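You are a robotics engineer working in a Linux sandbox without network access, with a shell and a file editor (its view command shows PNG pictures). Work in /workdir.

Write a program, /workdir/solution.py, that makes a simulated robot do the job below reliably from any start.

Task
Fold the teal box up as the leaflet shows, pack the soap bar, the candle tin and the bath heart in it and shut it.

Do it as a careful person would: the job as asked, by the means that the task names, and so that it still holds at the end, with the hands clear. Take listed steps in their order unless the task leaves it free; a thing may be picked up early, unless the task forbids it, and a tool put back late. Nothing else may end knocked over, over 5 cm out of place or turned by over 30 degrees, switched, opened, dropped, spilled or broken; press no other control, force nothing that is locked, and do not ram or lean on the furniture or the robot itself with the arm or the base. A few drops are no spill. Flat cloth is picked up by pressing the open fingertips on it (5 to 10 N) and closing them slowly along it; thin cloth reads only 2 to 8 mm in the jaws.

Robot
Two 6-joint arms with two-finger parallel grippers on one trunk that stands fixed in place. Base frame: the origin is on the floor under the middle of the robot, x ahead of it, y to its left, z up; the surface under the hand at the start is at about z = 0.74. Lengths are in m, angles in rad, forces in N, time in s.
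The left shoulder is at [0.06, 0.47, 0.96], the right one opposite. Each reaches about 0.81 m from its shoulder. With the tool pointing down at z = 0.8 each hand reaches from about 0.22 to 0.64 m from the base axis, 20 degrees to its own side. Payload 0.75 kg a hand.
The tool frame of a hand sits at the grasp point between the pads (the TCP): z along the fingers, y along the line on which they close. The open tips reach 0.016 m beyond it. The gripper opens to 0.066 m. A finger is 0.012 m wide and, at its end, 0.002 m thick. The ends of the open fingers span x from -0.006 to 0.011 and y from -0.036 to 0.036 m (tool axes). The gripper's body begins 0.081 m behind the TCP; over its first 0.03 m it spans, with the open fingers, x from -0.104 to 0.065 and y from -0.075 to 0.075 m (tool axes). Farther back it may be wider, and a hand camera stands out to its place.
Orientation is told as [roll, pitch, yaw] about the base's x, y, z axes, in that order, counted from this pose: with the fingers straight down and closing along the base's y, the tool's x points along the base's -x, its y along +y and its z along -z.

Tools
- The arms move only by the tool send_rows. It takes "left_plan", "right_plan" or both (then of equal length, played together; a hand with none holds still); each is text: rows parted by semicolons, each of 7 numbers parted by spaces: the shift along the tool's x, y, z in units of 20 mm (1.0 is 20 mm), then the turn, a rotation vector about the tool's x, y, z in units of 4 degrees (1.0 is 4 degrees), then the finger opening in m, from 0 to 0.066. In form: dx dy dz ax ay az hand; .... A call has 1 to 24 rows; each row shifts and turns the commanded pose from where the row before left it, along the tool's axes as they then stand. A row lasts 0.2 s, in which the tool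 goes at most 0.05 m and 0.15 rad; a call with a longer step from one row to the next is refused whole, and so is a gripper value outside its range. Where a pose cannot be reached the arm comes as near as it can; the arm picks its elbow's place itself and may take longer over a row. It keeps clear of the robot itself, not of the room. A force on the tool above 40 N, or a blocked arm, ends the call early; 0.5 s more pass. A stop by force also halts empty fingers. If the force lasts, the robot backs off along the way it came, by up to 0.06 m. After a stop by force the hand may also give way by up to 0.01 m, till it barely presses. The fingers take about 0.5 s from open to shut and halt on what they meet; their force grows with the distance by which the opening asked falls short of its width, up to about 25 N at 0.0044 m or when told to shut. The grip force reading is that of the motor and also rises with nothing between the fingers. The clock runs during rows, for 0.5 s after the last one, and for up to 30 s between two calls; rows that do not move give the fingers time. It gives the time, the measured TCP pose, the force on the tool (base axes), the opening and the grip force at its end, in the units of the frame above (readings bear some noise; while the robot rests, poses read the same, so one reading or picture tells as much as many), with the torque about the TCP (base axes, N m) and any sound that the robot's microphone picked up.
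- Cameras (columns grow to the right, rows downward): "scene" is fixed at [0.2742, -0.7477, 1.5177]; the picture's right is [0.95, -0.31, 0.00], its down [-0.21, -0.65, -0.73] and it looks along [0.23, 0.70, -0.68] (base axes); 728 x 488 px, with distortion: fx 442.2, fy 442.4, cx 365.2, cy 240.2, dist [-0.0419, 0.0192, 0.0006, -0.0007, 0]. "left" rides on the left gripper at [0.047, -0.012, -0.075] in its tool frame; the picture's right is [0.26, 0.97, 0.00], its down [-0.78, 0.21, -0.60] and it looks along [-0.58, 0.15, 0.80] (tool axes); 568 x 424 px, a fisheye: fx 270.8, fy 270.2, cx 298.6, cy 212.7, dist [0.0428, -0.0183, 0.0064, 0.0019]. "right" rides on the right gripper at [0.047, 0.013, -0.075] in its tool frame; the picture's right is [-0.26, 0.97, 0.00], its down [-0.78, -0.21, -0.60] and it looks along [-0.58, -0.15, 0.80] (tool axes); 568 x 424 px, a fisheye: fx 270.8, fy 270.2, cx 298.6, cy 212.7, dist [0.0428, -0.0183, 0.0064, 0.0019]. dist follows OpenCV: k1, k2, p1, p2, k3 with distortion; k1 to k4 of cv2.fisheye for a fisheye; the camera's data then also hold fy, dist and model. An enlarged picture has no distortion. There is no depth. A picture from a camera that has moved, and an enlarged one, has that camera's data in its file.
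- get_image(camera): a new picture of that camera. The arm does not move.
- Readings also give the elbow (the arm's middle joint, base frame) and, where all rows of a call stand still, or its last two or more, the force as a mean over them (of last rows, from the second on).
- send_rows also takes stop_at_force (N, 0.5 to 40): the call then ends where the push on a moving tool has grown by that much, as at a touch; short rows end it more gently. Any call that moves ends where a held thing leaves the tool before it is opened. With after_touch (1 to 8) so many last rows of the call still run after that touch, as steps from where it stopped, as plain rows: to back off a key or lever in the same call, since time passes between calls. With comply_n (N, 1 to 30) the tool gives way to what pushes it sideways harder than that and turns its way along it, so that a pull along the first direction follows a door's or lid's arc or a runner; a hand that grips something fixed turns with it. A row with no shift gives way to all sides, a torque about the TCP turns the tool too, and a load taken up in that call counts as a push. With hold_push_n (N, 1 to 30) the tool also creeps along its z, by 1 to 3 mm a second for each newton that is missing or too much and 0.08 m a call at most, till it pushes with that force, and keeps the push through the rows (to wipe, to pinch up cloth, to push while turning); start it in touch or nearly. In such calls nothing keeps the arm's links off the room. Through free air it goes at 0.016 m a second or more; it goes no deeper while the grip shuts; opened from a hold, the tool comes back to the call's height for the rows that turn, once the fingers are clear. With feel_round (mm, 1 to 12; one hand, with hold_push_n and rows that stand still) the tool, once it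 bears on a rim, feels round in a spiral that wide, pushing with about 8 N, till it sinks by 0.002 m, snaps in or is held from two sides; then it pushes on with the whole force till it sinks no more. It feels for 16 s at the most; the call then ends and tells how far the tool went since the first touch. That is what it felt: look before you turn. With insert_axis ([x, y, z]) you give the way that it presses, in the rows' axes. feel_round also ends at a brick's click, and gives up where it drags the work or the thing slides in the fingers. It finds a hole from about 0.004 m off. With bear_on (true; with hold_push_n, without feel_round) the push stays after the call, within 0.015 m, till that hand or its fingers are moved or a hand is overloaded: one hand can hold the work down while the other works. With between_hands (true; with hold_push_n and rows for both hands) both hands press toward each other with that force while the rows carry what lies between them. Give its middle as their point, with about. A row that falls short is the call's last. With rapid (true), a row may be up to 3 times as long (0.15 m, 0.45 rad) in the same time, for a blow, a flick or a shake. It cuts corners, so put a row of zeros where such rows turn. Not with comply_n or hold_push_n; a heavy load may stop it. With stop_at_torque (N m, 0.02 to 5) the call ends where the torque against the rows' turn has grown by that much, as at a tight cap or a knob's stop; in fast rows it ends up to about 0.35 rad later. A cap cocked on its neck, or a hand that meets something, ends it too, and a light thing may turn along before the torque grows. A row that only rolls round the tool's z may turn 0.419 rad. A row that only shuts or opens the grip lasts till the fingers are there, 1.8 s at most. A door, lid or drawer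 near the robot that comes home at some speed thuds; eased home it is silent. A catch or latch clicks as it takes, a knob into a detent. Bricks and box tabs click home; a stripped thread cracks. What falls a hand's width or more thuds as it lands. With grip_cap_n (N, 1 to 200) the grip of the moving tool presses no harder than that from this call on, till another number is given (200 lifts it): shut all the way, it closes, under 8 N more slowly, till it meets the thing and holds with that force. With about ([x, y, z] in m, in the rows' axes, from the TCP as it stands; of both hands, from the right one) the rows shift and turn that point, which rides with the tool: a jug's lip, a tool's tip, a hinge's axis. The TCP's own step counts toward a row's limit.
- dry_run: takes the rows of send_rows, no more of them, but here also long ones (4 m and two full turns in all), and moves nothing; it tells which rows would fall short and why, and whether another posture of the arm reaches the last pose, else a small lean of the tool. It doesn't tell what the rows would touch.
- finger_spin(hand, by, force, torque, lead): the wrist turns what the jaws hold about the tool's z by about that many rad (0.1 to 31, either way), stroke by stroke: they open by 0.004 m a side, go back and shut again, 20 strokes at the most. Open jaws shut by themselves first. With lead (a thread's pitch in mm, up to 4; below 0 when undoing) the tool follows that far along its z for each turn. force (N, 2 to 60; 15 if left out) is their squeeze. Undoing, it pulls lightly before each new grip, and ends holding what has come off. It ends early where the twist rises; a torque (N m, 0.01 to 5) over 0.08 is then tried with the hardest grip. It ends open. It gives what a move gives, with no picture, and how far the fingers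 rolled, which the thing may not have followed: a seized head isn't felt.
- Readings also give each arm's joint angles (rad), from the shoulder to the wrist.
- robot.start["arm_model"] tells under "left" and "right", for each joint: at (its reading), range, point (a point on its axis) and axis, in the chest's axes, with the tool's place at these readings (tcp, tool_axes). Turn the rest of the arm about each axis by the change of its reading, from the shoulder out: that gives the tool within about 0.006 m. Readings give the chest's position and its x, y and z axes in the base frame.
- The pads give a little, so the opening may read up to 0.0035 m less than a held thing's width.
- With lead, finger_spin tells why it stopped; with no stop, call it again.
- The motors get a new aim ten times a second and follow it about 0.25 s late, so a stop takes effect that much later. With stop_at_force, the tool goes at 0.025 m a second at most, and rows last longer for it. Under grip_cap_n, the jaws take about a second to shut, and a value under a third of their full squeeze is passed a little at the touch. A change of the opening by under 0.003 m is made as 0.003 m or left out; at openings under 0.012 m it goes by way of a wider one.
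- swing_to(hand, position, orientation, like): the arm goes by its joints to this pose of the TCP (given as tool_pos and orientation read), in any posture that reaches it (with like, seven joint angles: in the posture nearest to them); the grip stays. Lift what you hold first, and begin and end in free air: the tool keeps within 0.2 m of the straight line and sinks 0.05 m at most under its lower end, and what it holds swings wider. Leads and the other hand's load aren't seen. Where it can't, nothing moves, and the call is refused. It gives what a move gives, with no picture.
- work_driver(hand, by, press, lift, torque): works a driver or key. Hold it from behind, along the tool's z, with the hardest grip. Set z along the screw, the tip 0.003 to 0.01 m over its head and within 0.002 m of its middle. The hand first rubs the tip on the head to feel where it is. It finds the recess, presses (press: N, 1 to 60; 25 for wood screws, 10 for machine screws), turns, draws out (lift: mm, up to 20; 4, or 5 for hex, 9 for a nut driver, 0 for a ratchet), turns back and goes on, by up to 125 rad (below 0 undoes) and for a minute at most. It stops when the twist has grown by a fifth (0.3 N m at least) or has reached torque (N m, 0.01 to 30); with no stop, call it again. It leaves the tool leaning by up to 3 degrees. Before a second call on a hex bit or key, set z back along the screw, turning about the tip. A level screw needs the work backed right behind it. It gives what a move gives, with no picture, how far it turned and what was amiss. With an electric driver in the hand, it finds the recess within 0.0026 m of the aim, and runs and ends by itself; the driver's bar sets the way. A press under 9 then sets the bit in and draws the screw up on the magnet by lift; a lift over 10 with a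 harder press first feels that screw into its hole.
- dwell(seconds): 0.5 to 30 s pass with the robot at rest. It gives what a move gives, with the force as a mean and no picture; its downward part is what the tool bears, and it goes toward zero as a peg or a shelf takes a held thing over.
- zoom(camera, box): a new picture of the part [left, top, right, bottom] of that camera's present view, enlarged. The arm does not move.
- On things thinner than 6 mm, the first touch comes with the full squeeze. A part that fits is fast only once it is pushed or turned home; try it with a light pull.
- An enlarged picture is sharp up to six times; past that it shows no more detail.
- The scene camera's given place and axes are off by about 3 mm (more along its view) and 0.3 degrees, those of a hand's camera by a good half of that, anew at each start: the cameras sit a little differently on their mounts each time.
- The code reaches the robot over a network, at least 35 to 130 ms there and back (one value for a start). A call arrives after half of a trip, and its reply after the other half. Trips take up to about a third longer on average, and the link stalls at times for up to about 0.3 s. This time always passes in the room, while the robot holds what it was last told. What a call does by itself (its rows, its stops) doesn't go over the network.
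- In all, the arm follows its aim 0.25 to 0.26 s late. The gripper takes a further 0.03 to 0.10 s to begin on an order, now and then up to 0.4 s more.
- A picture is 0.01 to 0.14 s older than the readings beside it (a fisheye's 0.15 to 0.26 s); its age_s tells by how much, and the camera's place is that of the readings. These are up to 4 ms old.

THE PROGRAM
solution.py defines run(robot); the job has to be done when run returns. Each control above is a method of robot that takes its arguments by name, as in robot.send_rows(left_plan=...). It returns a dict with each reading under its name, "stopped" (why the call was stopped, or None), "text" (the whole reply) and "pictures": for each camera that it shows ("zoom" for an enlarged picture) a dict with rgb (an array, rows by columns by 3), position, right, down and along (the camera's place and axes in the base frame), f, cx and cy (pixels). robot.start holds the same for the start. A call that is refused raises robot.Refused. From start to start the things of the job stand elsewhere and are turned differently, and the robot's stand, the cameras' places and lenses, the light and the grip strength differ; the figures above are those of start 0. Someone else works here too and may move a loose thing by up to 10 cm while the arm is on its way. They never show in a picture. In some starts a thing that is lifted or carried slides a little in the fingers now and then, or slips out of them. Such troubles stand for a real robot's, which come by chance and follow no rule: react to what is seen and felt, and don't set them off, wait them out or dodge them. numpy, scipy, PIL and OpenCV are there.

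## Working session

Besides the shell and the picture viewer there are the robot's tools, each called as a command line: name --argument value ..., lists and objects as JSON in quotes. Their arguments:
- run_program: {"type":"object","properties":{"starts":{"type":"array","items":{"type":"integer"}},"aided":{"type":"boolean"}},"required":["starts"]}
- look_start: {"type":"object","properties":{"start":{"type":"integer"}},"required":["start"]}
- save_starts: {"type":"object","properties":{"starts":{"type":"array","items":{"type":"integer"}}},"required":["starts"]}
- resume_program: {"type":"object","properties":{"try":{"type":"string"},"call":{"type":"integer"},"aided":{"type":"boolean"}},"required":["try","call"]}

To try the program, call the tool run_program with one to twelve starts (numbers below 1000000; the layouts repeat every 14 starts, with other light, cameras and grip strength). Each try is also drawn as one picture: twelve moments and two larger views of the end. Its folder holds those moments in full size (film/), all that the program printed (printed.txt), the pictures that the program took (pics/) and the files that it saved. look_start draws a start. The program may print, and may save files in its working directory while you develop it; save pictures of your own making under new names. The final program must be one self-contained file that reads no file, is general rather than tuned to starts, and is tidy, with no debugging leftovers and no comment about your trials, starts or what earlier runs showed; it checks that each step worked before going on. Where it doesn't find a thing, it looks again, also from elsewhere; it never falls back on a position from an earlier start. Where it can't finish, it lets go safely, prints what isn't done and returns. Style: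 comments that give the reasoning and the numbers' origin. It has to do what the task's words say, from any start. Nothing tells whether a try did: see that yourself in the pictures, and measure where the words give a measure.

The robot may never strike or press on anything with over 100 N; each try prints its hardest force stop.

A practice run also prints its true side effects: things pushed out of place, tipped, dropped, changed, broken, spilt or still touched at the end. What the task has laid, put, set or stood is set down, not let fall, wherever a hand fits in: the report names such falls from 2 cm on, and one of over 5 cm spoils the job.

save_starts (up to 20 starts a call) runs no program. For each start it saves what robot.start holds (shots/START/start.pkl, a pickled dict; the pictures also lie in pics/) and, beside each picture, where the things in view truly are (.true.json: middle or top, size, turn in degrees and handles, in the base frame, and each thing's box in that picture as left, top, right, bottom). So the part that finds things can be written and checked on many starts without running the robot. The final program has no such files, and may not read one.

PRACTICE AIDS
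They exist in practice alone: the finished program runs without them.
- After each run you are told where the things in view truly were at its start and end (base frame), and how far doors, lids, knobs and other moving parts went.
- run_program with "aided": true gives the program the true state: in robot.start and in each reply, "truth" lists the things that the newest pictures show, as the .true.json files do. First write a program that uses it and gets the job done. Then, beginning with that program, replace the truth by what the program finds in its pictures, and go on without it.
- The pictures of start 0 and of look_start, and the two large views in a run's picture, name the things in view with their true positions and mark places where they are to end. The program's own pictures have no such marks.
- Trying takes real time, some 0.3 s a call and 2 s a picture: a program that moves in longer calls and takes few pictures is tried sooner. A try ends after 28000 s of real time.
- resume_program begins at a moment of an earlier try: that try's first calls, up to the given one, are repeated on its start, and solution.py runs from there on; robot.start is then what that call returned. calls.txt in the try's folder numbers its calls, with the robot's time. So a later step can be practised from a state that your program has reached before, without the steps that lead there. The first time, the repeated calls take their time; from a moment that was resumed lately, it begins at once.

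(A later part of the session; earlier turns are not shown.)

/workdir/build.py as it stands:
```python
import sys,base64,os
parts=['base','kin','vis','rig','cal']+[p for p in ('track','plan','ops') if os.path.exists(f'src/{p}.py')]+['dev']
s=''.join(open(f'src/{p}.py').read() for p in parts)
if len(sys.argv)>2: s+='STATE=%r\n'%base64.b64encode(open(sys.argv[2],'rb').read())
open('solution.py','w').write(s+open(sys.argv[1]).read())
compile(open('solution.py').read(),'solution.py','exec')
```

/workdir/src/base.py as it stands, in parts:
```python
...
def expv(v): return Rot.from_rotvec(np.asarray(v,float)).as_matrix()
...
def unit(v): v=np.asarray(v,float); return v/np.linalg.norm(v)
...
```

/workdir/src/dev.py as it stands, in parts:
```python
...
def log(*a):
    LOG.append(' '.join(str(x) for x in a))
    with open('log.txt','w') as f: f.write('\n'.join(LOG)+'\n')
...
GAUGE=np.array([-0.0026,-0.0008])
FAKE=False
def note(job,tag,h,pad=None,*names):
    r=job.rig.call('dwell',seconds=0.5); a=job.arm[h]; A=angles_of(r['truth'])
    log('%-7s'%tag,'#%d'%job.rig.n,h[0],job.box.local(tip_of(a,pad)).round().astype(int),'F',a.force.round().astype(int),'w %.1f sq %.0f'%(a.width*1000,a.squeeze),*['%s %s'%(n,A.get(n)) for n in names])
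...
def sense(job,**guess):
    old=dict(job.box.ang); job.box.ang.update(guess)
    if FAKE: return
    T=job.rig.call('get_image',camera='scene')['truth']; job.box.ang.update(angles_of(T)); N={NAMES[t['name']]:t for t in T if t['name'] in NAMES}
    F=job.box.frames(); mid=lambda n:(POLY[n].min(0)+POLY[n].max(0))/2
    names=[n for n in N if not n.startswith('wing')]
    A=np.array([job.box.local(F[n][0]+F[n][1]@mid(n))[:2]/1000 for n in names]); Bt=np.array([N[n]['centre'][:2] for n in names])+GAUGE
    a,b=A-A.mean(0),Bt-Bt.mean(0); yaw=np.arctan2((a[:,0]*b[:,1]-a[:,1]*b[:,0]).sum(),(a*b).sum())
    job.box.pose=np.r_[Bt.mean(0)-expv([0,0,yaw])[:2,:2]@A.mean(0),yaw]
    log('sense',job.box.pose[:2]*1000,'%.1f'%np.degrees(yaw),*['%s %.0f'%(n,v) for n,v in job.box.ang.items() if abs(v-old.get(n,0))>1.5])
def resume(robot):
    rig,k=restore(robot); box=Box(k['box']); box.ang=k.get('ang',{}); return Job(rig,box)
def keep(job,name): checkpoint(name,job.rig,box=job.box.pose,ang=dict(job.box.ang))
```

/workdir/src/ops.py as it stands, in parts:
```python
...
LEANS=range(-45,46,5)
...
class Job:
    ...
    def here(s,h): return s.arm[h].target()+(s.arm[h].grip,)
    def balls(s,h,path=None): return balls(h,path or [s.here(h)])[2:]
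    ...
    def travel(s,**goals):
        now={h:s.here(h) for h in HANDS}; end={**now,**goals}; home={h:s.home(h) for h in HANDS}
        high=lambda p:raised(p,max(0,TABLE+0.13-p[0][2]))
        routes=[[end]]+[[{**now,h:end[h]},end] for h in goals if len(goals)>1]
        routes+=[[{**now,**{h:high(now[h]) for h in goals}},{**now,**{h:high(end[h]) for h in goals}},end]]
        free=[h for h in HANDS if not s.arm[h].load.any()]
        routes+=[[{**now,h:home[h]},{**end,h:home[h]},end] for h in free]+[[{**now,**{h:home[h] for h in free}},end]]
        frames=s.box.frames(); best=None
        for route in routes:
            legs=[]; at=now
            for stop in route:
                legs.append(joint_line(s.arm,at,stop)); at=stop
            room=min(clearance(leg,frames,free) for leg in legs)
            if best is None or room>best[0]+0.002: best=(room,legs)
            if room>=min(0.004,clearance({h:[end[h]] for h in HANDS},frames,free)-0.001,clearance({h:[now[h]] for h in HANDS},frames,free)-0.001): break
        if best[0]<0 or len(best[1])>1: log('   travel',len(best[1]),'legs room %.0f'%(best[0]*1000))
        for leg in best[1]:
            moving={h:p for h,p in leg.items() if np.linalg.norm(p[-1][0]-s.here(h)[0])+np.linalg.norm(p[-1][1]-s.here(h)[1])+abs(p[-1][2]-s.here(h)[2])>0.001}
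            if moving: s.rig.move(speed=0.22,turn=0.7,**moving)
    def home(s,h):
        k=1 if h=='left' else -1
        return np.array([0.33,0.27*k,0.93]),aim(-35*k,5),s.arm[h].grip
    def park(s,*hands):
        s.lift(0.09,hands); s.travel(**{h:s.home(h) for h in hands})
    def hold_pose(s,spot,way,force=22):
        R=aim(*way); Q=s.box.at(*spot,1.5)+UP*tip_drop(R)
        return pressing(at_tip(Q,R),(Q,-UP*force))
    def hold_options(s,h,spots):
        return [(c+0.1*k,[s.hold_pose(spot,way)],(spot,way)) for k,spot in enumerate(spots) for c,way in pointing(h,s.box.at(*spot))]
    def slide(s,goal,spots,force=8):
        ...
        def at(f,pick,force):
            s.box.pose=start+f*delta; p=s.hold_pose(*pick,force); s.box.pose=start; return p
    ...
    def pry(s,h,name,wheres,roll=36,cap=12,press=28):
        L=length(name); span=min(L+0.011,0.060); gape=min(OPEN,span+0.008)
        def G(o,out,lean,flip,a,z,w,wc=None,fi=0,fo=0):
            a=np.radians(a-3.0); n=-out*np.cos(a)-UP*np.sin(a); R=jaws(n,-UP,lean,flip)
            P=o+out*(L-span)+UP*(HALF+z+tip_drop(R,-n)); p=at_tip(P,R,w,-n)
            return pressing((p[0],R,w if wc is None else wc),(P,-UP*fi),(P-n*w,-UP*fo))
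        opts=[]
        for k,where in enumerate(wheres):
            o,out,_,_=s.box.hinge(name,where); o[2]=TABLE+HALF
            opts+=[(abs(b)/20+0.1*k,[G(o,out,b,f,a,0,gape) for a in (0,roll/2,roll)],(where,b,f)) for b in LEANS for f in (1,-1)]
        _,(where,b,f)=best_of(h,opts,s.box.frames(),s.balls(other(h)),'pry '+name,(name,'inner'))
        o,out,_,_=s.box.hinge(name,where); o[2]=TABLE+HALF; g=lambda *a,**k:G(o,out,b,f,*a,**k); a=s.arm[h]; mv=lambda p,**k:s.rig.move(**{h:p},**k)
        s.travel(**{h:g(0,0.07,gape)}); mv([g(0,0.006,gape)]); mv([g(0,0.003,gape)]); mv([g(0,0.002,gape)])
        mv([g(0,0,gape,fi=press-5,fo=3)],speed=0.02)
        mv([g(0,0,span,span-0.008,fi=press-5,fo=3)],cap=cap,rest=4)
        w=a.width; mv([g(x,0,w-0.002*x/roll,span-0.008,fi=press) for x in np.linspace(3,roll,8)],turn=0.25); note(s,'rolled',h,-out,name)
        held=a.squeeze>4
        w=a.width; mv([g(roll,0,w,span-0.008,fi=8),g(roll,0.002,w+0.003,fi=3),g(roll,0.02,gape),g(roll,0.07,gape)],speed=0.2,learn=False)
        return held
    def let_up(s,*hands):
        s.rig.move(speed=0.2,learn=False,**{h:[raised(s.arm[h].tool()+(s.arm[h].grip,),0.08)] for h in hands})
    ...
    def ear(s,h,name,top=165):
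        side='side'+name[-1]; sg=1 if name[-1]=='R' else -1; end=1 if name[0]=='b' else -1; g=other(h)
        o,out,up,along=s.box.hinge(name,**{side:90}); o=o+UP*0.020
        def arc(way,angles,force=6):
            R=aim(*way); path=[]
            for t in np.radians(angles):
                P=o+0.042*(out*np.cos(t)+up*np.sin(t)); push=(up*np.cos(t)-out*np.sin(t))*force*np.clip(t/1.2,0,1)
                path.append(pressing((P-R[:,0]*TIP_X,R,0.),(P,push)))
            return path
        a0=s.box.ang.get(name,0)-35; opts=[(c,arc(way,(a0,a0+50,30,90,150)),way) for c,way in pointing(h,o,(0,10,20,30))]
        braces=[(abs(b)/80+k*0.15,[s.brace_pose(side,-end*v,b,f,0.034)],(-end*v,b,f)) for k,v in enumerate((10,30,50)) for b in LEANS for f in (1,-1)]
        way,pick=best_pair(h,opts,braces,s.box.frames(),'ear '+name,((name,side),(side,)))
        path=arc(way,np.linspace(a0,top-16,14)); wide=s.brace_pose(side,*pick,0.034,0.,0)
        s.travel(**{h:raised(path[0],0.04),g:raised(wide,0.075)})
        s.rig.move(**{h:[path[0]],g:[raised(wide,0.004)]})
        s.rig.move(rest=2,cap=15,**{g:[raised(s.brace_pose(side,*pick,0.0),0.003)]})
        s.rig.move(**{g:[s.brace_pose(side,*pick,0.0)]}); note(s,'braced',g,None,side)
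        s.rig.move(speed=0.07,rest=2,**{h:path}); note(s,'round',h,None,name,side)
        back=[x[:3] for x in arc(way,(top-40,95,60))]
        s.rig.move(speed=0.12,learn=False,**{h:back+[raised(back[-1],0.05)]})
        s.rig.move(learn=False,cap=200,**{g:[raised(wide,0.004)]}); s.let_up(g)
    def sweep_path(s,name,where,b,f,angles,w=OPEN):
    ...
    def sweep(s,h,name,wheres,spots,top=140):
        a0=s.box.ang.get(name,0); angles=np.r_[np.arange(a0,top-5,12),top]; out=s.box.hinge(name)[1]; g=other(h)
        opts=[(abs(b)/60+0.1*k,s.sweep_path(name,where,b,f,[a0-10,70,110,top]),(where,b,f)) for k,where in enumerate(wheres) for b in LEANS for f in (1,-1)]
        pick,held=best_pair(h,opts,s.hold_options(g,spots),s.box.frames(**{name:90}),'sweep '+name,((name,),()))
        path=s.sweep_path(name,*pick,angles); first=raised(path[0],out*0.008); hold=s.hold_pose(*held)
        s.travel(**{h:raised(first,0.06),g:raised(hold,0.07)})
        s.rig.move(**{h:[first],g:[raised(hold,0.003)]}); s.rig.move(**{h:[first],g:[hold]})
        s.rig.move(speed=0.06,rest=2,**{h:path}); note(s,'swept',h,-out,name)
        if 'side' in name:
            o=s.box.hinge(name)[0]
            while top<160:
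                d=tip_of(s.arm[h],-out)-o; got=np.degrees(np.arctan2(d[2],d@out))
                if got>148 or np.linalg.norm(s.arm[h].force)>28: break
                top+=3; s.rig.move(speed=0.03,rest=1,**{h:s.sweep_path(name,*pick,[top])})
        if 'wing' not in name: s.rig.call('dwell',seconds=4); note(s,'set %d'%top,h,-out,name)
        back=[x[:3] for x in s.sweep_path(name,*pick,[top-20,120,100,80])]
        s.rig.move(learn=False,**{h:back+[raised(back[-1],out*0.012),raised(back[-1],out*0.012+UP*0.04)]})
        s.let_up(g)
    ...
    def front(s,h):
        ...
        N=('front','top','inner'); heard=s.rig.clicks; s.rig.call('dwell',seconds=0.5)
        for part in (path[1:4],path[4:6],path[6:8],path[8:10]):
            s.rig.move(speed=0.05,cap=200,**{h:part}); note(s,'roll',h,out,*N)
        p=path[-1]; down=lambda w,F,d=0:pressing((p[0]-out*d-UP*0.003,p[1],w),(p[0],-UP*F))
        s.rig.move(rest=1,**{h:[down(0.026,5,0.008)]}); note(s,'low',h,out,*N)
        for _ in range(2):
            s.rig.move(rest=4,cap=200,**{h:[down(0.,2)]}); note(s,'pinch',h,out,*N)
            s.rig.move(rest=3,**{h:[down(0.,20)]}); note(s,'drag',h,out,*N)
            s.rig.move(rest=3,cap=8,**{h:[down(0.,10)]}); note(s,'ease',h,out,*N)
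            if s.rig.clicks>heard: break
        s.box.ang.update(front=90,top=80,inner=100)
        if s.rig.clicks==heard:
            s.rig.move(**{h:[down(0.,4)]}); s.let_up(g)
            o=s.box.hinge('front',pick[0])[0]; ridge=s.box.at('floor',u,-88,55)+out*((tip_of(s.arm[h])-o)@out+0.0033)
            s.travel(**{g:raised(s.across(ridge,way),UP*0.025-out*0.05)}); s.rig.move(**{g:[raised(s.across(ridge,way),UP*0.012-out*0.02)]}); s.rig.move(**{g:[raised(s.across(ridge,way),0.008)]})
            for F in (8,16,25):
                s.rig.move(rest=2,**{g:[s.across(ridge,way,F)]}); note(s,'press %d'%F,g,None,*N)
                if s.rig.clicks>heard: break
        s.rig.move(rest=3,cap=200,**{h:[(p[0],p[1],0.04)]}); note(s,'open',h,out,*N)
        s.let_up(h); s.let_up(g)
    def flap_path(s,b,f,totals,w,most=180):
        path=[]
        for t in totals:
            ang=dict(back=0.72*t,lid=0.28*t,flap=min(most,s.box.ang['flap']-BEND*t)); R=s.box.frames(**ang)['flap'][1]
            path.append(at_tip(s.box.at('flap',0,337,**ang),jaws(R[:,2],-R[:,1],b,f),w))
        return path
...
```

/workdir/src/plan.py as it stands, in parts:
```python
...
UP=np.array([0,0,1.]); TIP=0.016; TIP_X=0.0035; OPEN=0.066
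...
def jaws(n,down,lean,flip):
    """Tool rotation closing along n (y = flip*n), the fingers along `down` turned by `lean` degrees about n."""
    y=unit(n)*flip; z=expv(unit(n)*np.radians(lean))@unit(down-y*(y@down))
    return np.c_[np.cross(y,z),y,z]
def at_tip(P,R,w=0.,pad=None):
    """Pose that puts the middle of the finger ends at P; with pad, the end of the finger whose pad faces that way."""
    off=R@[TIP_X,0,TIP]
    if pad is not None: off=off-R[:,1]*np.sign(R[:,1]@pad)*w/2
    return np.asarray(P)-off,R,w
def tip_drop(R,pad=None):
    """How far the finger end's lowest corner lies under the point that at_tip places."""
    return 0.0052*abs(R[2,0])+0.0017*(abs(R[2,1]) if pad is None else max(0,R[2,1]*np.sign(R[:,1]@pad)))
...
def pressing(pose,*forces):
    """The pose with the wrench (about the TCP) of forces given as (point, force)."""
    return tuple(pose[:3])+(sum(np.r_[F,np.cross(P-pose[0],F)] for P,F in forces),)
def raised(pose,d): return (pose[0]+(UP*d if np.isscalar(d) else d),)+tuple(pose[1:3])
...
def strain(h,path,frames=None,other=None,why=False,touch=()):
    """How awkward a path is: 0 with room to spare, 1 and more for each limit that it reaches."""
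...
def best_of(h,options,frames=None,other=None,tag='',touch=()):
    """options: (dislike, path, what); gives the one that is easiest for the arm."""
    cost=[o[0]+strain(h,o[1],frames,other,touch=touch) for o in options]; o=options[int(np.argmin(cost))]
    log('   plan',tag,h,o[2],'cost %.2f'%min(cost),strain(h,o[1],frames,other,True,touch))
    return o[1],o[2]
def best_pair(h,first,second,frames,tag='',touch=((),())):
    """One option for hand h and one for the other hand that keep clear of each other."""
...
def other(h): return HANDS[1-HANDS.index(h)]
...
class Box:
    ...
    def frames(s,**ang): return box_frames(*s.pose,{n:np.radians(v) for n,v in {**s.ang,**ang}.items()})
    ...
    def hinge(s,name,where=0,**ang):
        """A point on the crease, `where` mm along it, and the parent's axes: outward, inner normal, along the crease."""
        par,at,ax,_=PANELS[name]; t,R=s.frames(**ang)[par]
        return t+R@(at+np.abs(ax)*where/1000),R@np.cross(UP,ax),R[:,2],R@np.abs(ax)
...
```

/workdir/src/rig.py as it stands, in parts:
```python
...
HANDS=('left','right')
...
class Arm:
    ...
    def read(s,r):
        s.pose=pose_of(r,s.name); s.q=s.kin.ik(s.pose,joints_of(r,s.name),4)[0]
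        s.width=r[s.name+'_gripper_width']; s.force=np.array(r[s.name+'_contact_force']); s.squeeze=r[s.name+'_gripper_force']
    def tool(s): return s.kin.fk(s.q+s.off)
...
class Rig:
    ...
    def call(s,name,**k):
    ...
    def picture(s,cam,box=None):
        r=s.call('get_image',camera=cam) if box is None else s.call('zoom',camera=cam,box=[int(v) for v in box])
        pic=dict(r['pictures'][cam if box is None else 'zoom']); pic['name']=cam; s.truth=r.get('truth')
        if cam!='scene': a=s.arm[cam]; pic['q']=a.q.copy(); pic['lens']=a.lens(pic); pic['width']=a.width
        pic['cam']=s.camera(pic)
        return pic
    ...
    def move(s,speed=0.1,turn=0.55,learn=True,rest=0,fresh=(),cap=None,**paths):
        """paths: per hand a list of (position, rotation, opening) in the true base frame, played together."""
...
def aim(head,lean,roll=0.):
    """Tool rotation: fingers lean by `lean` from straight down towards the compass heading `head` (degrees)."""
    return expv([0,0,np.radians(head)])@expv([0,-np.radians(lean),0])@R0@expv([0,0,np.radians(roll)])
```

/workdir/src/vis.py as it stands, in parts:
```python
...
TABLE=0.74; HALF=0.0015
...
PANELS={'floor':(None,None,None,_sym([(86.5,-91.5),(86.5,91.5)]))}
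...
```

View /workdir/pics/s.png

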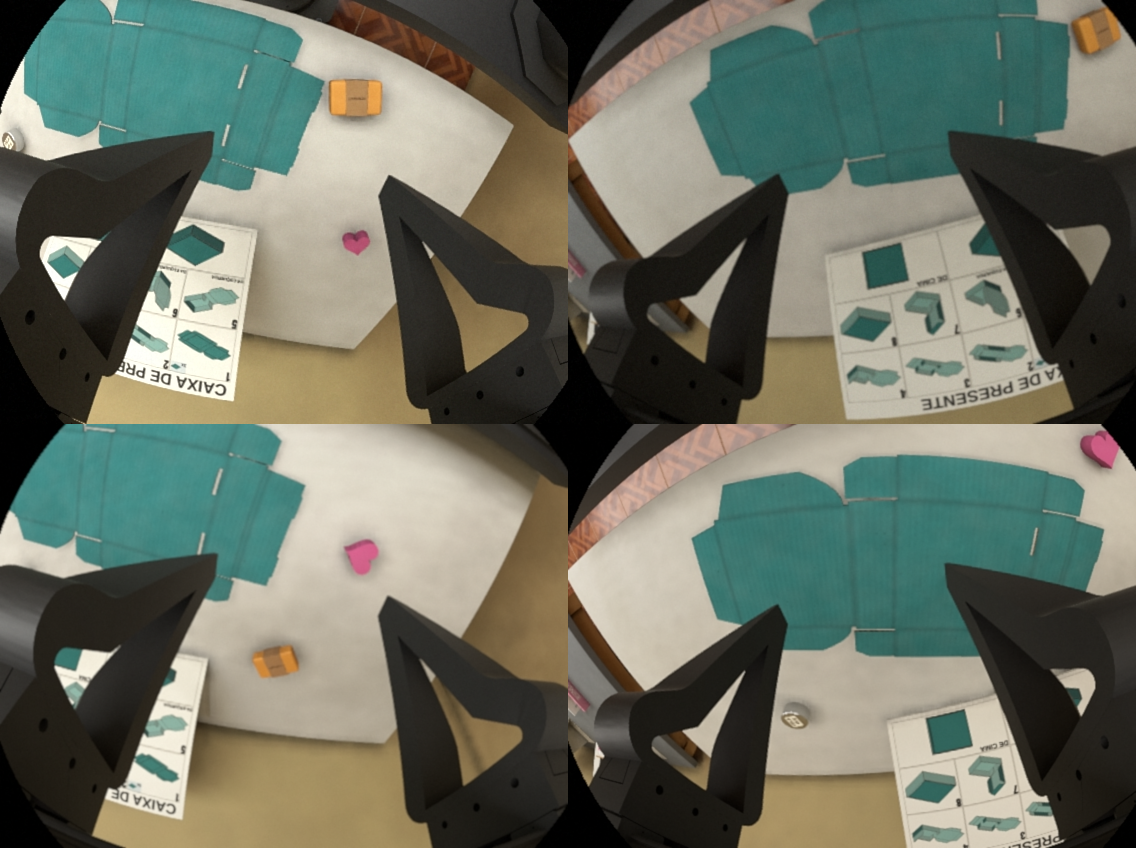

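```bash
cd /workdir && python3 - <<'E'
s=open('src/ops.py').read()
s=s[:s.index("    def flap_path")]
s=s.replace("return np.array([0.33,0.27*k,0.93]),aim(-35*k,5),s.arm[h].grip","return np.array([0.36,0.21 if h=='left' else -0.28,1.0]),aim(-80*k,5),OPEN")
s=s.replace("if 'wing' not in name: s.rig.call","if 'side' in name: s.rig.call")
s=s.replace("""            s.rig.move(rest=3,cap=8,**{h:[down(0.,10)]}); note(s,'ease',h,out,*N)
""","""            s.rig.move(rest=3,cap=8,**{h:[down(0.,10)]}); note(s,'ease',h,out,*N)
            s.rig.move(rest=3,**{h:[down(0.,4)]}); note(s,'light',h,out,*N)
""").replace("s.rig.move(**{h:[down(0.,4)]}); s.let_up(g)","s.let_up(g)")
s=s.replace("        for leg in best[1]:\n","        for leg in best[1]:\n").replace("            if moving: s.rig.move(speed=0.22,turn=0.7,**moving)\n","            if moving: s.rig.move(speed=0.22,turn=0.7,**moving)\n")
s+='''    def flap_path(s,b,f,totals,w):
        path=[]
        for t in totals:
            ang=dict(back=0.65*t,lid=0.35*t); R=s.box.frames(**ang)['flap'][1]
            path.append(at_tip(s.box.at('flap',0,337,**ang),jaws(R[:,2],-R[:,1],b,f),w))
        return path
    def lift_lid(s,h,top=60):
        g=other(h); opts=[(abs(b)/60,s.flap_path(b,f,(0,top/2,top),0.03),(b,f)) for b in LEANS for f in (1,-1)]
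        pick,held=best_pair(h,opts,s.hold_options(g,[('floor',0,v) for v in (20,0,-20)]),s.box.frames(),'lift lid',(('flap',),()))
        first=s.flap_path(*pick,[0],0.03)[0]; hold=s.hold_pose(*held)
        s.travel(**{h:raised(first,-first[1][:,2]*0.05),g:raised(hold,0.08)}); peek(s)
        s.rig.move(**{h:[first],g:[raised(hold,0.003)]}); s.rig.move(**{h:[first],g:[hold]})
        s.rig.move(rest=4,cap=12,**{h:s.flap_path(*pick,[0],0.)}); note(s,'pinch',h,None,'flap')
        s.rig.move(rest=2,learn=False,**{h:s.flap_path(*pick,np.linspace(5,top,8),0.)}); note(s,'lifted',h,None,'flap','lid','back')
        s.rig.move(learn=False,**{h:s.flap_path(*pick,np.linspace(top-8,20,5),0.)})
        last=s.flap_path(*pick,[20],0.04)[0]
        s.rig.move(rest=2,cap=200,learn=False,**{h:[last]}); note(s,'let go',h,None,'flap','lid','back')
        s.rig.move(learn=False,**{h:[raised(last,-last[1][:,2]*0.05)]}); s.let_up(g)
    def lid_path(s,head,roll,totals,force=2,v=298):
        path=[]
        for t in totals:
            back=np.interp(t,[0,55,110],[0,36,90]); ang=dict(back=back,lid=t-back); n=s.box.frames(**ang)['lid'][1][:,2]
            R=aim(head,np.interp(t,[110,180],[58,40]),roll); P=s.box.at('lid',0,v,-1.5,**ang)-n*0.0052*abs(n@R[:,0])
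            path.append(pressing(at_tip(P,R),(P,n*force)))
        return path
    def push_lid(s,h,top,v=298):
        g=other(h); B=s.box; N=('back','lid','flap'); fwd=B.hinge('front')[1]; head=np.degrees(np.arctan2(fwd[1],fwd[0])); t0=B.ang['back']+B.ang['lid']
        opts=[(abs(dh)/100,s.lid_path(head+dh,roll,[t0-5,60,110,top],v=v),(head+dh,roll)) for dh in (-30,-15,0,15,30) for roll in (0,90,-90)]
        ridge=B.at('floor',0,-88,54)
        tops=[(abs(dh)/100+(58-lean)/50,[s.across(ridge,(head+180+dh,lean,roll))],(head+180+dh,lean,roll)) for dh in (-30,-15,0,15,30) for lean in (50,58) for roll in (0,45,-45,90,-90)]
        _,pick=best_of(h,opts,None,None,'lid')
        _,way=best_of(g,tops,B.frames(back=90,lid=62),None,'clamp',('front','top','inner')); hold=s.across(ridge,way,18)
        first=s.lid_path(*pick,[t0-5],v=v)[0][:3]; away=raised(first,-fwd*0.06)
        s.travel(**{h:raised(away,UP*0.06 if t0<30 else UP*0),g:raised(hold,0.06)}); peek(s)
        s.rig.move(**{h:[away],g:[raised(hold,0.006)]}); s.rig.move(**{h:[first],g:[hold]}); note(s,'under',h,None,*N)
        s.rig.move(**{h:s.lid_path(*pick,np.linspace(t0,top,12),v=v)}); note(s,'lid %d'%top,h,None,*N)
        return pick,hold,fwd
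    def raise_back(s,h):
        pick,hold,fwd=s.push_lid(h,112); s.rig.call('dwell',seconds=4)
        last=s.lid_path(*pick,np.linspace(105,45,7),0); s.rig.move(learn=False,**{h:last+[raised(last[-1],-fwd*0.05)]}); s.let_up(other(h))
    def straddle(s,f,lid,flap,d,w=0.052):
        ang=dict(back=90,lid=lid,flap=flap); F=s.box.frames(**ang); e=-F['lid'][1][:,1]
        B=s.box.at('flap',0,315.6+d,-1.5,**ang); Q=s.box.at('lid',0,315.6,-1.5,**ang); perp=Q-B-e*((Q-B)@e)
        n=unit(perp+e*np.sqrt(w*w-perp@perp))
        return pressing(at_tip(B,jaws(n,-UP,0,f),w,n),(B,F['flap'][1][:,2]*3*(flap>80)))
    def shut(s,h):
        g=other(h); B=s.box; N=('back','lid','flap','wingL','wingR')
        pick,hold,fwd=s.push_lid(h,150,215); a0=B.ang['flap']; B.ang.update(back=90,lid=60)
        s.rig.move(learn=False,**{g:[raised(hold,0.012),raised(hold,UP*0.04+fwd*0.07)]}); note(s,'alone',h,None,*N)
        steps=[(62,a0-25,33,0.062),(68,a0-10,33,0.056),(70,a0,33),(70,85,33),(71,106,32),(75,106,28),(80,104,22)]
        _,f=best_of(g,[(0,[s.straddle(f,*x) for x in steps],f) for f in (1,-1)],B.frames(),s.balls(h),'tuck',tuple(PANELS)); path=[s.straddle(f,*x) for x in steps]
        s.travel(**{g:raised(path[0],UP*0.035)}); peek(s); keep(s,'j')
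        s.tuck(h,pick,path,fwd)
    def tuck(s,h,pick,path,fwd):
        g=other(h); B=s.box; N=('back','lid','flap','wingL','wingR')
        s.rig.move(speed=0.05,**{g:path[:1]}); note(s,'astride',g,None,*N)
        R=aim(pick[0],50,pick[1]); P=B.at('back',0,130,-1.5)-fwd*0.0052*abs(fwd@R[:,0]); stop=pressing(at_tip(P,R),(P,fwd*2))
        s.rig.move(learn=False,**{h:[raised(s.here(h),UP*0.015-fwd*0.02),raised(stop,UP*0.045-fwd*0.03),raised(stop,-fwd*0.015)]})
        s.rig.move(speed=0.04,rest=1,**{h:[stop]}); note(s,'backed',h,None,*N)
        for part in (path[1:3],path[3:5],path[5:6],path[6:]):
            s.rig.move(speed=0.04,rest=1,**{g:part}); note(s,'tuck',g,None,*N)
        R=jaws(-fwd,-UP,0,np.sign(path[0][1][:,1]@-fwd)); P=B.at('floor',0,-87,53); flat=lambda z,F:pressing(at_tip(P+UP*z,R,0.052,-fwd),(P-fwd*0.052,-UP*F))
        s.rig.move(speed=0.04,rest=1,**{g:[flat(0.005,4)]}); note(s,'level',g,None,*N)
        s.rig.move(speed=0.04,rest=1,**{g:[flat(0,15)]}); s.rig.call('dwell',seconds=4); note(s,'pressed',g,None,*N)
        s.let_up(g); note(s,'free',g,None,*N); s.rig.move(learn=False,**{h:[raised(stop,-fwd*0.03)]}); note(s,'free',h,None,*N)
    def carry(s,h,P,closings,width,spot,across):
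        B=s.box; Q=B.at('floor',*spot,1.5); n1=B.frames()['floor'][1][:,across]; opts=[]
        for n in closings:
            for b in range(-25,26,5):
                for f in (1,-1):
                    for k in (1,-1):
                        R,S=jaws(n,-UP,b,f),jaws(n1*k,-UP,b,f); z=UP*(0.004+tip_drop(R))
                        opts.append((abs(b)/60,[at_tip(P+z,R,OPEN),at_tip(Q+z,S,width+0.008)],(np.round(n,2),b,f,k)))
        (take,put),_=best_of(h,opts,B.frames(),s.balls(other(h)),'carry'); a=s.arm[h]; mv=lambda p,**k:s.rig.move(**{h:p},**k)
        s.travel(**{h:raised(take,0.09)}); peek(s,h); mv([raised(take,0.035)]); mv([take]); shut=lambda p:(p[0],p[1],0.)
        mv([shut(take)],cap=12,rest=5,learn=False); note(s,'gripped',h)
        mv([raised(shut(take),0.075)],learn=False); s.travel(**{h:raised(shut(put),0.075)}); peek(s,h)
        mv([raised(shut(put),0.01)]); mv([raised(shut(put),0.001)],speed=0.03,learn=False); note(s,'down',h)
        mv([put[:2]+(a.width+0.008,)],rest=2,cap=200,learn=False); s.let_up(h)
'''
for a in ("s.travel(**{h:raised(path[0],0.04),g:raised(wide,0.075)})","s.travel(**{h:raised(first,0.06),g:raised(hold,0.07)})"): s=s.replace(a,a+"; peek(s)")
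s=s.replace("s.travel(**{h:g(0,0.07,gape)});","s.travel(**{h:g(0,0.07,gape)}); peek(s,h);")
open('src/ops.py','w').write(s)
s=open('src/dev.py').read()
s=s.replace("""    T=job.rig.call('get_image',camera='scene')['truth']; job.box""","""    T=peek(job,tag='look'); job.things={**getattr(job,'things',{}),**{t['name']:t for t in T}}; job.box""")
s+='''def peek(job,*hands,tag='peek'):
    if FAKE: return
    T={}
    for h in hands or HANDS:
        pic=job.rig.picture(h); T.update({t['name']:t for t in job.rig.truth})
        pickle.dump(dict(pic,rgb=cv2.imencode('.png',pic['rgb'])[1],truth=job.rig.truth,box=job.box.pose,ang=dict(job.box.ang),arms={k:a.tool()+(a.width,) for k,a in job.arm.items()}),open('v%04d_%s_%s.pkl'%(job.rig.n,tag,h[0]),'wb'))
    return list(T.values())
'''
open('src/dev.py','w').write(s)
E
cat > exp/h1.py <<'E'
def run(robot):
    j=resume(robot); B=j.box
    def look(**k): j.park('left','right'); sense(j,**k)
    look()
    def fold(name,wp,ws,spots,top,rest):
        for i in range(3):
            ok=j.pry('right',name,wp); look(**{name:15})
            if ok: break
        j.sweep('right',name,ws,spots,top=top); look(**rest)
    spots=dict(left=[('floor',0,-30),('floor',0,-60)],right=[('lid',0,200)])
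    j.slide(np.array([0.345,0.0,np.pi]),spots); look()
    fold('sideL',[60,40,75],[20,40],[('floor',45,-20),('floor',45,-50)],142,dict(sideL=93,fearL=-40,bearL=-40))
    j.slide(np.array([0.39,0.0,np.pi]),spots); look()
    fold('sideR',[20,50,75],[20,40],[('floor',-45,-20),('floor',-45,-50)],142,dict(sideR=93,fearR=-40,bearR=-40))
    keep(j,'b')
    for h,n in (('right','bearL'),('right','bearR'),('left','fearL'),('left','fearR')):
        j.ear(h,n); look(**{n:90})
        if B.ang[n]<60: return
    keep(j,'c')
    for i in range(3):
        ok=j.pry('left','top',[0],roll=44); look(inner=13)
        if ok: break
    j.front('left'); look(front=90,top=90,inner=90)
    keep(j,'d')
    fold('wingR',[10,30],[0],[('lid',-40,160),('lid',0,160),('back',0,120)],172,dict(wingR=94))
    fold('wingL',[10,30],[0],[('lid',40,160),('lid',0,160),('back',0,120)],172,dict(wingL=94))
    keep(j,'e')
    fold('flap',[0,30,-30],[0],[('lid',0,160),('back',0,120)],127,dict(flap=67))
    keep(j,'f')
    j.lift_lid('right'); look(back=13,lid=5)
    j.raise_back('right'); look(back=50,lid=7)
    keep(j,'g')
    for h,name,width,spot,across in (('left','soap bar',0.05,(-33,22),1),('right','candle tin',0.052,(42,22),1),('left','bath heart',0.045,(0,-42),0)):
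        t=getattr(j,'things',{}).get(name) or {'soap bar':dict(centre=[.295,.259],yaw=101),'candle tin':dict(centre=[.528,-.404],yaw=0),'bath heart':dict(centre=[.546,.358],yaw=119)}[name]
        way=[90] if 'soap' in name else range(0,180,30) if 'tin' in name else [0]
        j.carry(h,np.r_[t['centre'][:2]+GAUGE,TABLE],[expv([0,0,np.radians(t['yaw']+a)])[:,0] for a in way],width,spot,across); look()
    keep(j,'h')
    j.shut('right'); look()
E
python3 build.py exp/h1.py runs/006_start4/cp_cal.pkl && time python3 fake.py v | grep -E 'plan|fake|travel|SHORT|FAST' | cut -c1-220
```

```text
fake ok: 664 s, least wrist bend {'left': 18, 'right': 20}
   plan slide left (('floor', 0, -30), (-55, 0, 0)) {} | (('lid', 0, 200), (12, 0, 0)) {} room 1.6 cost 0.00
   plan pry sideL right (75, 0, 1) cost 0.20 {'shoulder': 0.98}
   plan sweep sideL right (40, 15, 1) {'box': 0.92} | (('floor', 45, -50), (-20, 10, -90)) {} room 0.8 cost 0.64
   plan slide left (('floor', 0, -30), (-57, 0, 0)) {} | (('lid', 0, 200), (13, 0, 0)) {} room 1.2 cost 0.00
   plan pry sideR right (20, 0, -1) cost 0.07 {'shoulder': 0.8, 'stand': 0.82}
   plan sweep sideR right (40, -15, -1) {'box': 0.92} | (('floor', -45, -20), (-70, 20, -90)) {} room 0.9 cost 0.59
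   plan ear bearL right (83, 30, 0) {} | (-30, -15, -1) {} room 0.8 cost 0.58
   plan ear bearR right (57, 10, 90) {} | (-50, 10, 1) {} room 0.9 cost 0.59
   plan ear fearL left (-83, 30, 0) {} | (10, 25, 1) {} room 0.8 cost 0.54
   plan ear fearR left (-57, 10, -90) {} | (50, -10, -1) {} room 0.9 cost 0.59
   plan pry top left (0, 0, 1) cost 6.24 {'fingers': -0.12}
   plan front left (45, 25, -1) {'fingers': 0.79} | (-65, (np.float64(90.0), 50, 0)) {'shoulder': 0.86} room 0.1 cost 1.45
   plan hold right (('floor', 45, 40), (96, 10, -160)) cost 0.23 {'roll': 0.94, 'hand': 0.94}
   travel 1 legs room -12
   plan pry wingR right (10, 0, 1) cost 0.00 {}
   plan sweep wingR right (0, 0, -1) {} | (('back', 0, 120), (-81, 30, -90)) {'reach': 0.88, 'shoulder': 0.32, 'box': 0.99, 'fingers': 0.41} room 1.2 cost 1.31
   plan pry wingL right (10, 0, 1) cost 0.12 {'bend': 0.66}
   plan sweep wingL right (0, 0, 1) {} | (('lid', 40, 160), (-45, 40, -90)) {'shoulder': 0.47, 'box': 0.53, 'fingers': 0.57} room 1.6 cost 1.05
   plan pry flap right (0, 0, 1) cost 0.00 {}
   plan sweep flap right (0, 0, -1) {} | (('back', 0, 120), (-81, 30, -90)) {'reach': 0.88, 'shoulder': 0.32, 'box': 0.99, 'fingers': 0.41} room 1.7 cost 1.21
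   plan lift lid right (0, 1) {} | (('floor', 0, 20), (-96, 10, 0)) {} room 1.8 cost 0.07
   plan lid right (np.float64(90.0), 90) cost 0.00 {}
   plan clamp left (np.float64(270.0), 58, 0) cost 0.00 {}
   plan carry left (array([-1. , -0.2,  0. ]), -15, -1, -1) cost 0.41 {'reach': 0.87, 'jump': 0.95, 'shoulder': 0.63}
   plan carry right (array([1., 0., 0.]), 0, 1, -1) cost 0.00 {}
   travel 3 legs room -4
   travel 3 legs room -3
   plan carry left (array([-0.5,  0.9,  0. ]), 0, 1, -1) cost 0.00 {}
   plan lid right (np.float64(90.0), 0) cost 0.00 {}
   plan clamp left (np.float64(270.0), 58, 0) cost 0.00 {}
   plan tuck left 1 cost 6.93 {'box': 0.63, 'hand': -0.34}
   travel 3 legs room -2
real	0m11.970s
user	0m11.778s
sys	0m0.229s
```

```bash
cd /workdir && python3 - <<'E'
s=open('src/ops.py').read()
s=s.replace("def push_lid(s,h,top,v=298):","def push_lid(s,h,top,v=298,rolls=(0,90,-90)):").replace("for dh in (-30,-15,0,15,30) for roll in (0,90,-90)]","for dh in (-30,-15,0,15,30) for roll in rolls]").replace("s.push_lid(h,150,215)","s.push_lid(h,150,205,(90,-90))")
s=s.replace("B.frames(),s.balls(h),'tuck',tuple(PANELS)); path=[s.straddle(f,*x) for x in steps]","B.frames(),None,'tuck',tuple(PANELS)); path=[s.straddle(f,*x) for x in steps]; log(strain(g,path[:1],B.frames(),s.balls(h),True,tuple(PANELS)))")
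open('src/ops.py','w').write(s)
s=open('exp/h1.py').read()
s=s.replace("[0.345,0.0,","[0.345,0.015,").replace("[0.39,0.0,","[0.39,0.015,")
open('exp/h1.py','w').write(s)
E
python3 build.py exp/h1.py runs/006_start4/cp_cal.pkl && python3 fake.py v | grep -E 'plan|fake|travel|SHORT|FAST|^\{' | cut -c1-220 | tail -22
```

```text
   plan front left (45, 25, -1) {'fingers': 0.79} | (-65, (np.float64(90.0), 50, 0)) {'reach': 0.96, 'shoulder': 0.48} room 0.1 cost 1.73
   plan hold right (('floor', 45, 40), (97, 10, -160)) cost 0.24 {'roll': 0.92, 'hand': 0.93}
   travel 1 legs room -11
   plan pry wingR right (10, 0, 1) cost 0.00 {}
   plan sweep wingR right (0, 0, -1) {} | (('back', 0, 120), (-80, 30, -90)) {'shoulder': 0.78, 'fingers': 0.33} room 1.2 cost 0.99
   plan pry wingL right (10, 0, 1) cost 0.06 {'bend': 0.76}
   plan sweep wingL right (0, 0, 1) {} | (('lid', 40, 160), (-45, 40, -90)) {'shoulder': 0.88, 'box': 0.53, 'fingers': 0.57} room 1.6 cost 0.78
   plan pry flap right (0, 0, 1) cost 0.00 {}
   plan sweep flap right (0, 0, -1) {} | (('back', 0, 120), (-80, 30, -90)) {'shoulder': 0.78, 'fingers': 0.33} room 1.7 cost 0.89
   plan lift lid right (0, 1) {} | (('floor', 0, 20), (-15, 10, 0)) {} room 1.2 cost 0.07
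   plan lid right (np.float64(90.0), 90) cost 0.00 {}
   plan clamp left (np.float64(270.0), 58, 0) cost 0.00 {}
   plan carry left (array([-1. , -0.2,  0. ]), -10, -1, -1) cost 0.22 {'reach': 0.98, 'jump': 0.93, 'shoulder': 0.78}
   plan carry right (array([1., 0., 0.]), 0, 1, -1) cost 0.00 {}
   travel 3 legs room -6
   travel 3 legs room -3
   plan carry left (array([-0.5,  0.9,  0. ]), 0, 1, -1) cost 0.00 {}
   plan lid right (np.float64(90.0), 90) cost 0.00 {}
   plan clamp left (np.float64(270.0), 58, 0) cost 0.00 {}
   plan tuck left 1 cost 0.14 {'box': 0.63}
{}
   travel 3 legs room 28
```

resume_program --try "006_start4" --call 23 --aided true

```text
start 4: the program crashed; ended at 357 s after 182 calls; force stops 1, the hardest at 44 N; side effects: flat box is still touched; picture: runs/047_start4/film.png
truly, at the start (base frame, m): teal box middle [0.368, -0.004, 0.741], turned 178.0 degrees; soap bar middle [0.3, 0.245, 0.752], turned 112.0 degrees; teal box inside top [0.368, -0.006, 0.743], turned 178.0 degrees; candle tin middle [0.528, -0.404, 0.753], turned 135.0 degrees; bath heart middle [0.546, 0.358, 0.751], turned 119.0 degrees; teal box back wall middle [0.364, -0.121, 0.741], turned to -0.0 degrees (shut 90.0, open 0.0); teal box right back ear middle [0.252, -0.117, 0.741], turned to 0.0 degrees (shut 90.0, open 0.0); teal box right side middle [0.256, 0.0, 0.741], turned to 0.0 degrees (shut 90.0, open 0.0); teal box left back ear middle [0.476, -0.124, 0.741], turned to 0.0 degrees (shut 90.0, open 0.0); teal box lid middle [0.361, -0.233, 0.741], turned to 0.0 degrees (shut 90.0, open 0.0); teal box left side middle [0.48, -0.008, 0.741], turned to 0.0 degrees (shut 90.0, open 0.0); teal box right lid wing middle [0.259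, -0.233, 0.741], turned to 0.0 degrees (shut 90.0, open 0.0); teal box inner wall middle [0.374, 0.171, 0.741], turned to 0.0 degrees (shut 90.0, open 0.0); teal box wall top middle [0.373, 0.142, 0.741], turned to -0.0 degrees (shut 90.0, open 0.0); teal box right front ear middle [0.26, 0.117, 0.741], turned to -0.0 degrees (shut 90.0, open 0.0); teal box front wall middle [0.372, 0.113, 0.741], turned to -0.0 degrees (shut 90.0, open 0.0)
truly, at the end (base frame, m): teal box middle [0.371, 0.009, 0.741], turned -179.0 degrees; soap bar middle [0.303, 0.248, 0.758], turned 105.0 degrees; teal box inside top [0.371, 0.008, 0.743], turned -179.0 degrees; candle tin middle [0.528, -0.404, 0.753], turned 135.0 degrees; bath heart middle [0.546, 0.358, 0.751], turned 119.0 degrees; teal box right back ear middle [0.316, -0.078, 0.766], turned to 94.5 degrees (shut 90.0, open 0.0); teal box inner wall middle [0.368, 0.183, 0.749], turned to 16.6 degrees (shut 90.0, open 0.0); teal box right side middle [0.285, 0.008, 0.767], turned to 91.2 degrees (shut 90.0, open 0.0); teal box wall top middle [0.368, 0.155, 0.742], turned to 0.2 degrees (shut 90.0, open 0.0); teal box back wall middle [0.374, -0.108, 0.742], turned to 0.0 degrees (shut 90.0, open 0.0); teal box front wall middle [0.369, 0.127, 0.742], turned to 0.0 degrees (shut 90.0, open 0.0); teal box right front ear middle [0.313, 0.094, 0.766], turned to 94.3 degrees (shut 90.0, open 0.0); teal box left back ear middle [0.432, -0.076, 0.768], turned to 93.5 degrees (shut 90.0, open 0.0); teal box left front ear middle [0.428, 0.098, 0.768], turned to 90.9 degrees (shut 90.0, open 0.0); teal box left side middle [0.459, 0.011, 0.767], turned to 88.4 degrees (shut 90.0, open 0.0); teal box lid middle [0.376, -0.22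, 0.742], turned to -0.0 degrees (shut 90.0, open 0.0)
truly, parts that move: teal box back wall turns from 90 (shut) to 0 (open) degrees: -0 at the start, -0 to -0 on the way, 0 at the end; teal box right back ear turns from 90 (shut) to 0 (open) degrees: 0 at the start, -70.8 to 172 on the way, 94.5 at the end; teal box right side turns from 90 (shut) to 0 (open) degrees: 0 at the start, 0 to 158.5 on the way, 91.2 at the end; teal box left back ear turns from 90 (shut) to 0 (open) degrees: 0 at the start, -71.1 to 172 on the way, 93.5 at the end; teal box lid turns from 90 (shut) to 0 (open) degrees: 0 at the start, 0 to 0 on the way, -0 at the end; teal box left side turns from 90 (shut) to 0 (open) degrees: 0 at the start, 0 to 158.7 on the way, 88.4 at the end; teal box right lid wing turns from 90 (shut) to 0 (open) degrees: 0 at the start, 0 to 0.1 on the way, 0.1 at the end; teal box inner wall turns from 90 (shut) to 0 (open) degrees: 0 at the start, 0 to 39.7 on the way, 16.6 at the end
stopped at call 205: stopped in row 3 (left hand): the force on the tool passed its limit at 44 N (the readings are from after the stop); the commanded pose is now the measured one
```

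```bash
cd /workdir; ./L 170 | grep -v plan
```

```text
sense [365.5  -4.6] 178.1
slid    #31 l [ 18 -49   3] F [ 4 -6  6] w 0.0 sq 23
slid    #32 r [  8 188   3] F [ 0 -6 11] w 0.0 sq 26
sense [354.9   8.7] 179.1
rolled  #46 r [-125   62   33] F [ 6  5 20] w 54.8 sq 9 sideL 40.2
sense [350.8   7.1] 178.4 sideL 15
swept   #58 r [-52  41  26] F [ 7 -1 11] w 65.9 sq 0 sideL 143.6
set 148 #62 r [-47  41  17] F [9 3 9] w 65.9 sq 0 sideL 158.7
sense [346.7   6.2] 176.4 fearL -38 bearL -38 sideL 93
slid    #74 l [-31 -36   3] F [-7  6 14] w 0.0 sq 23
slid    #75 r [-46 186   3] F [-11  -6  19] w 0.0 sq 0
sense [376.6  11.8] 179.8
rolled  #89 r [125  20  33] F [-7 -8 31] w 54.8 sq 11 sideR 40.4
sense [379.6  12.6] 179.6 sideR 15
swept   #101 r [53 39 28] F [-8 -2 10] w 65.9 sq 1 sideR 143.9
set 151 #106 r [48 39 19] F [-7  2 11] w 65.9 sq 1 sideR 158.5
sense [376.1  16.8] -179.8 fearR -39 sideR 93 bearR -39
checkpoint b call 113
braced  #121 l [-88 -30   7] F [ 0  1 25] w 2.2 sq 17 sideL 90.1
round   #123 r [-76  43  40] F [-4 -3  2] w 0.0 sq 26 bearL 172.0 sideL 89.4
sense [366.   16.6] -178.0 bearL 90
braced  #139 l [ 87 -50   4] F [-3  2 26] w 2.4 sq 16 sideR 90.6
round   #141 r [73 43 33] F [ 2 -6  2] w 0.0 sq 9 bearR 172.0 sideR 89.5
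sense [371.5  15.8] -179.0 sideR 90 bearR 90
braced  #157 r [-86  12   5] F [-5 -5 24] w 2.2 sq 17 sideL 89.7
round   #159 l [-73 -44  39] F [-4  2  1] w 0.0 sq 24 fearL 168.0 sideL 89.5
sense [362.9  11.7] -178.7 fearL 91 bearR 95
braced  #175 r [86 49  4] F [ 1  1 23] w 2.2 sq 16 sideR 89.1
round   #177 l [ 73 -44  32] F [1 6 2] w 0.0 sq 26 fearR 172.0 sideR 87.0
sense [369.1  12. ] -178.3 fearR 95
checkpoint c call 185
rolled  #194 l [   0 -181   39] F [-5  8 34] w 53.2 sq 6 top 10.1
sense [368.5   9.5] -178.8 inner 17
  [205] stopped in row 3 (left hand): the force on the tool passed its limit at 44 N (the readings are from after the stop); the commanded pose is now the measured one
```

```bash
cd /workdir && ./L 200 | grep plan | tail -3; python3 - <<'E'
import cv2,glob,numpy as np,pickle
f=sorted(glob.glob('runs/047_start4/film/*'))[-1]; a=cv2.imread(f)
h,w=a.shape[:2]; a=a[int(h*.15):int(h*.65),int(w*.35):int(w*.7)]; a=cv2.resize(a,(568,424),interpolation=cv2.INTER_CUBIC); a=(255*(a/255.)**0.6).astype(np.uint8)
fs=sorted(glob.glob('runs/047_start4/v*.pkl')); print([x[16:] for x in fs][-12:])
ims=[cv2.imdecode(pickle.load(open(x,'rb'))['rgb'],1)[...,::-1] for x in fs[-4:-1]]
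cv2.imwrite('pics/s.png',np.vstack([np.hstack([a,ims[2]]),np.hstack(ims[:2])]))
E
```

```text
   plan pry top left (0, 0, 1) cost 0.73 {'fingers': 0.15}
   plan front left (45, 25, -1) {'fingers': 0.97} | (-65, (np.float64(91.176817615127), 50, 0)) {} room 0.1 cost 1.61
   plan hold right (('floor', 45, 40), (99, 10, -160)) cost 0.23 {'roll': 0.98, 'hand': 0.92}
['v0153_peek_r.pkl', 'v0166_look_l.pkl', 'v0167_look_r.pkl', 'v0170_peek_l.pkl', 'v0171_peek_r.pkl', 'v0184_look_l.pkl', 'v0185_look_r.pkl', 'v0187_peek_l.pkl', 'v0197_look_l.pkl', 'v0198_look_r.pkl', 'v0201_peek_l.pkl', 'v0202_peek_r.pkl']
```

View /workdir/pics/s.png

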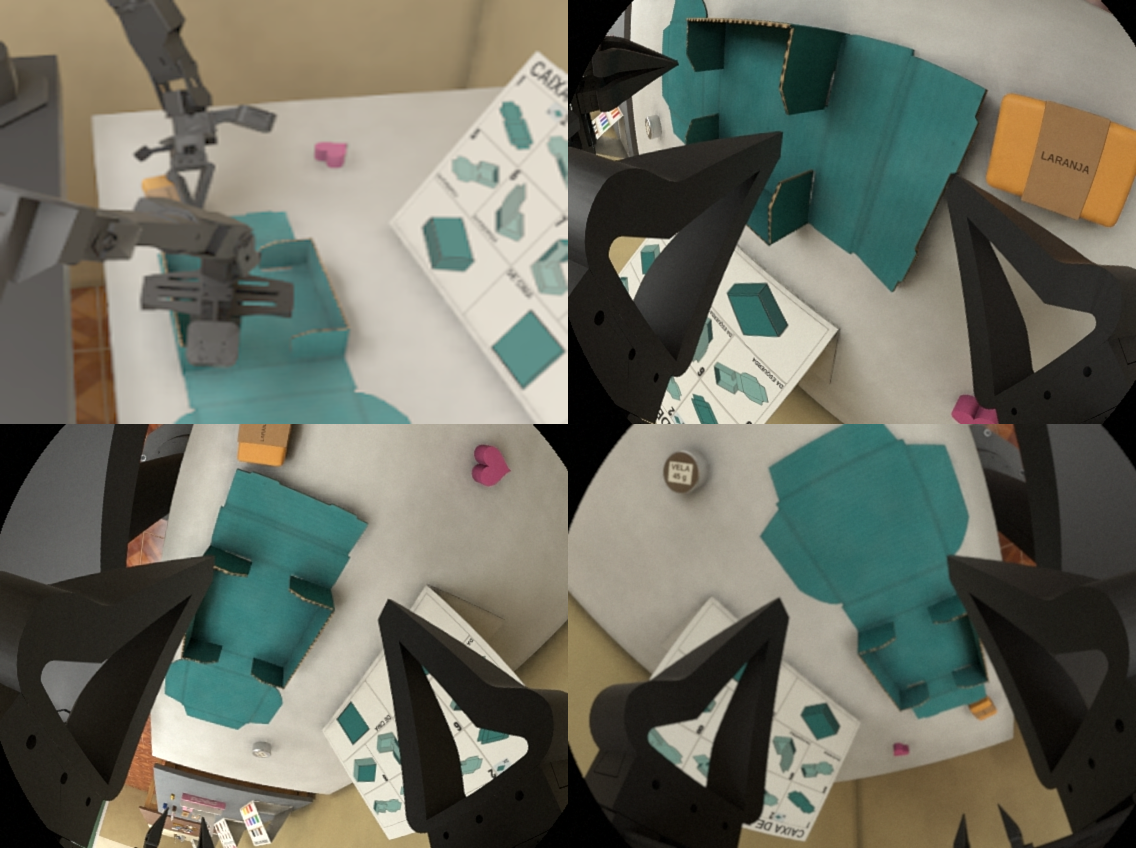

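```bash
cd /workdir && python3 - <<'E'
s=open('src/ops.py').read()
s=s.replace("""B=s.box; Q=B.at('floor',*spot,1.5); n1=B.frames()['floor'][1][:,across]; opts=[]
        for n in closings:
""","""B=s.box; Q=B.at('floor',*spot,1.5) if across is not None else spot; opts=[]
        for n in closings:
            n1=n if across is None else B.frames()['floor'][1][:,across]
""")
open('src/ops.py','w').write(s)
s=open('exp/h1.py').read()
a=s.index("    spots=dict"); b=s.index("    for i in range(3):\n        ok=j.pry('left'")
s=s[:a]+"""    t=getattr(j,'things',{}).get('soap bar') or dict(centre=[.295,.259],yaw=101)
    j.carry('left',np.r_[t['centre'][:2]+GAUGE,TABLE],[expv([0,0,np.radians(t['yaw']+90)])[:,0]],0.05,np.array([0.38,0.42,TABLE]),None); look()
"""+s[b:]
open('exp/h2.py','w').write(s)
E
python3 build.py exp/h2.py runs/047_start4/cp_c.pkl && python3 fake.py v | grep -E 'fake|SHORT|FAST' | cut -c1-220 | tail -22
```

```text
FAST left [305.   85.9 782.4] [  2.8   1.3  -2.  -29.2  -0.2  30.5]
fake ok: 426 s, least wrist bend {'left': 14, 'right': 20}
```

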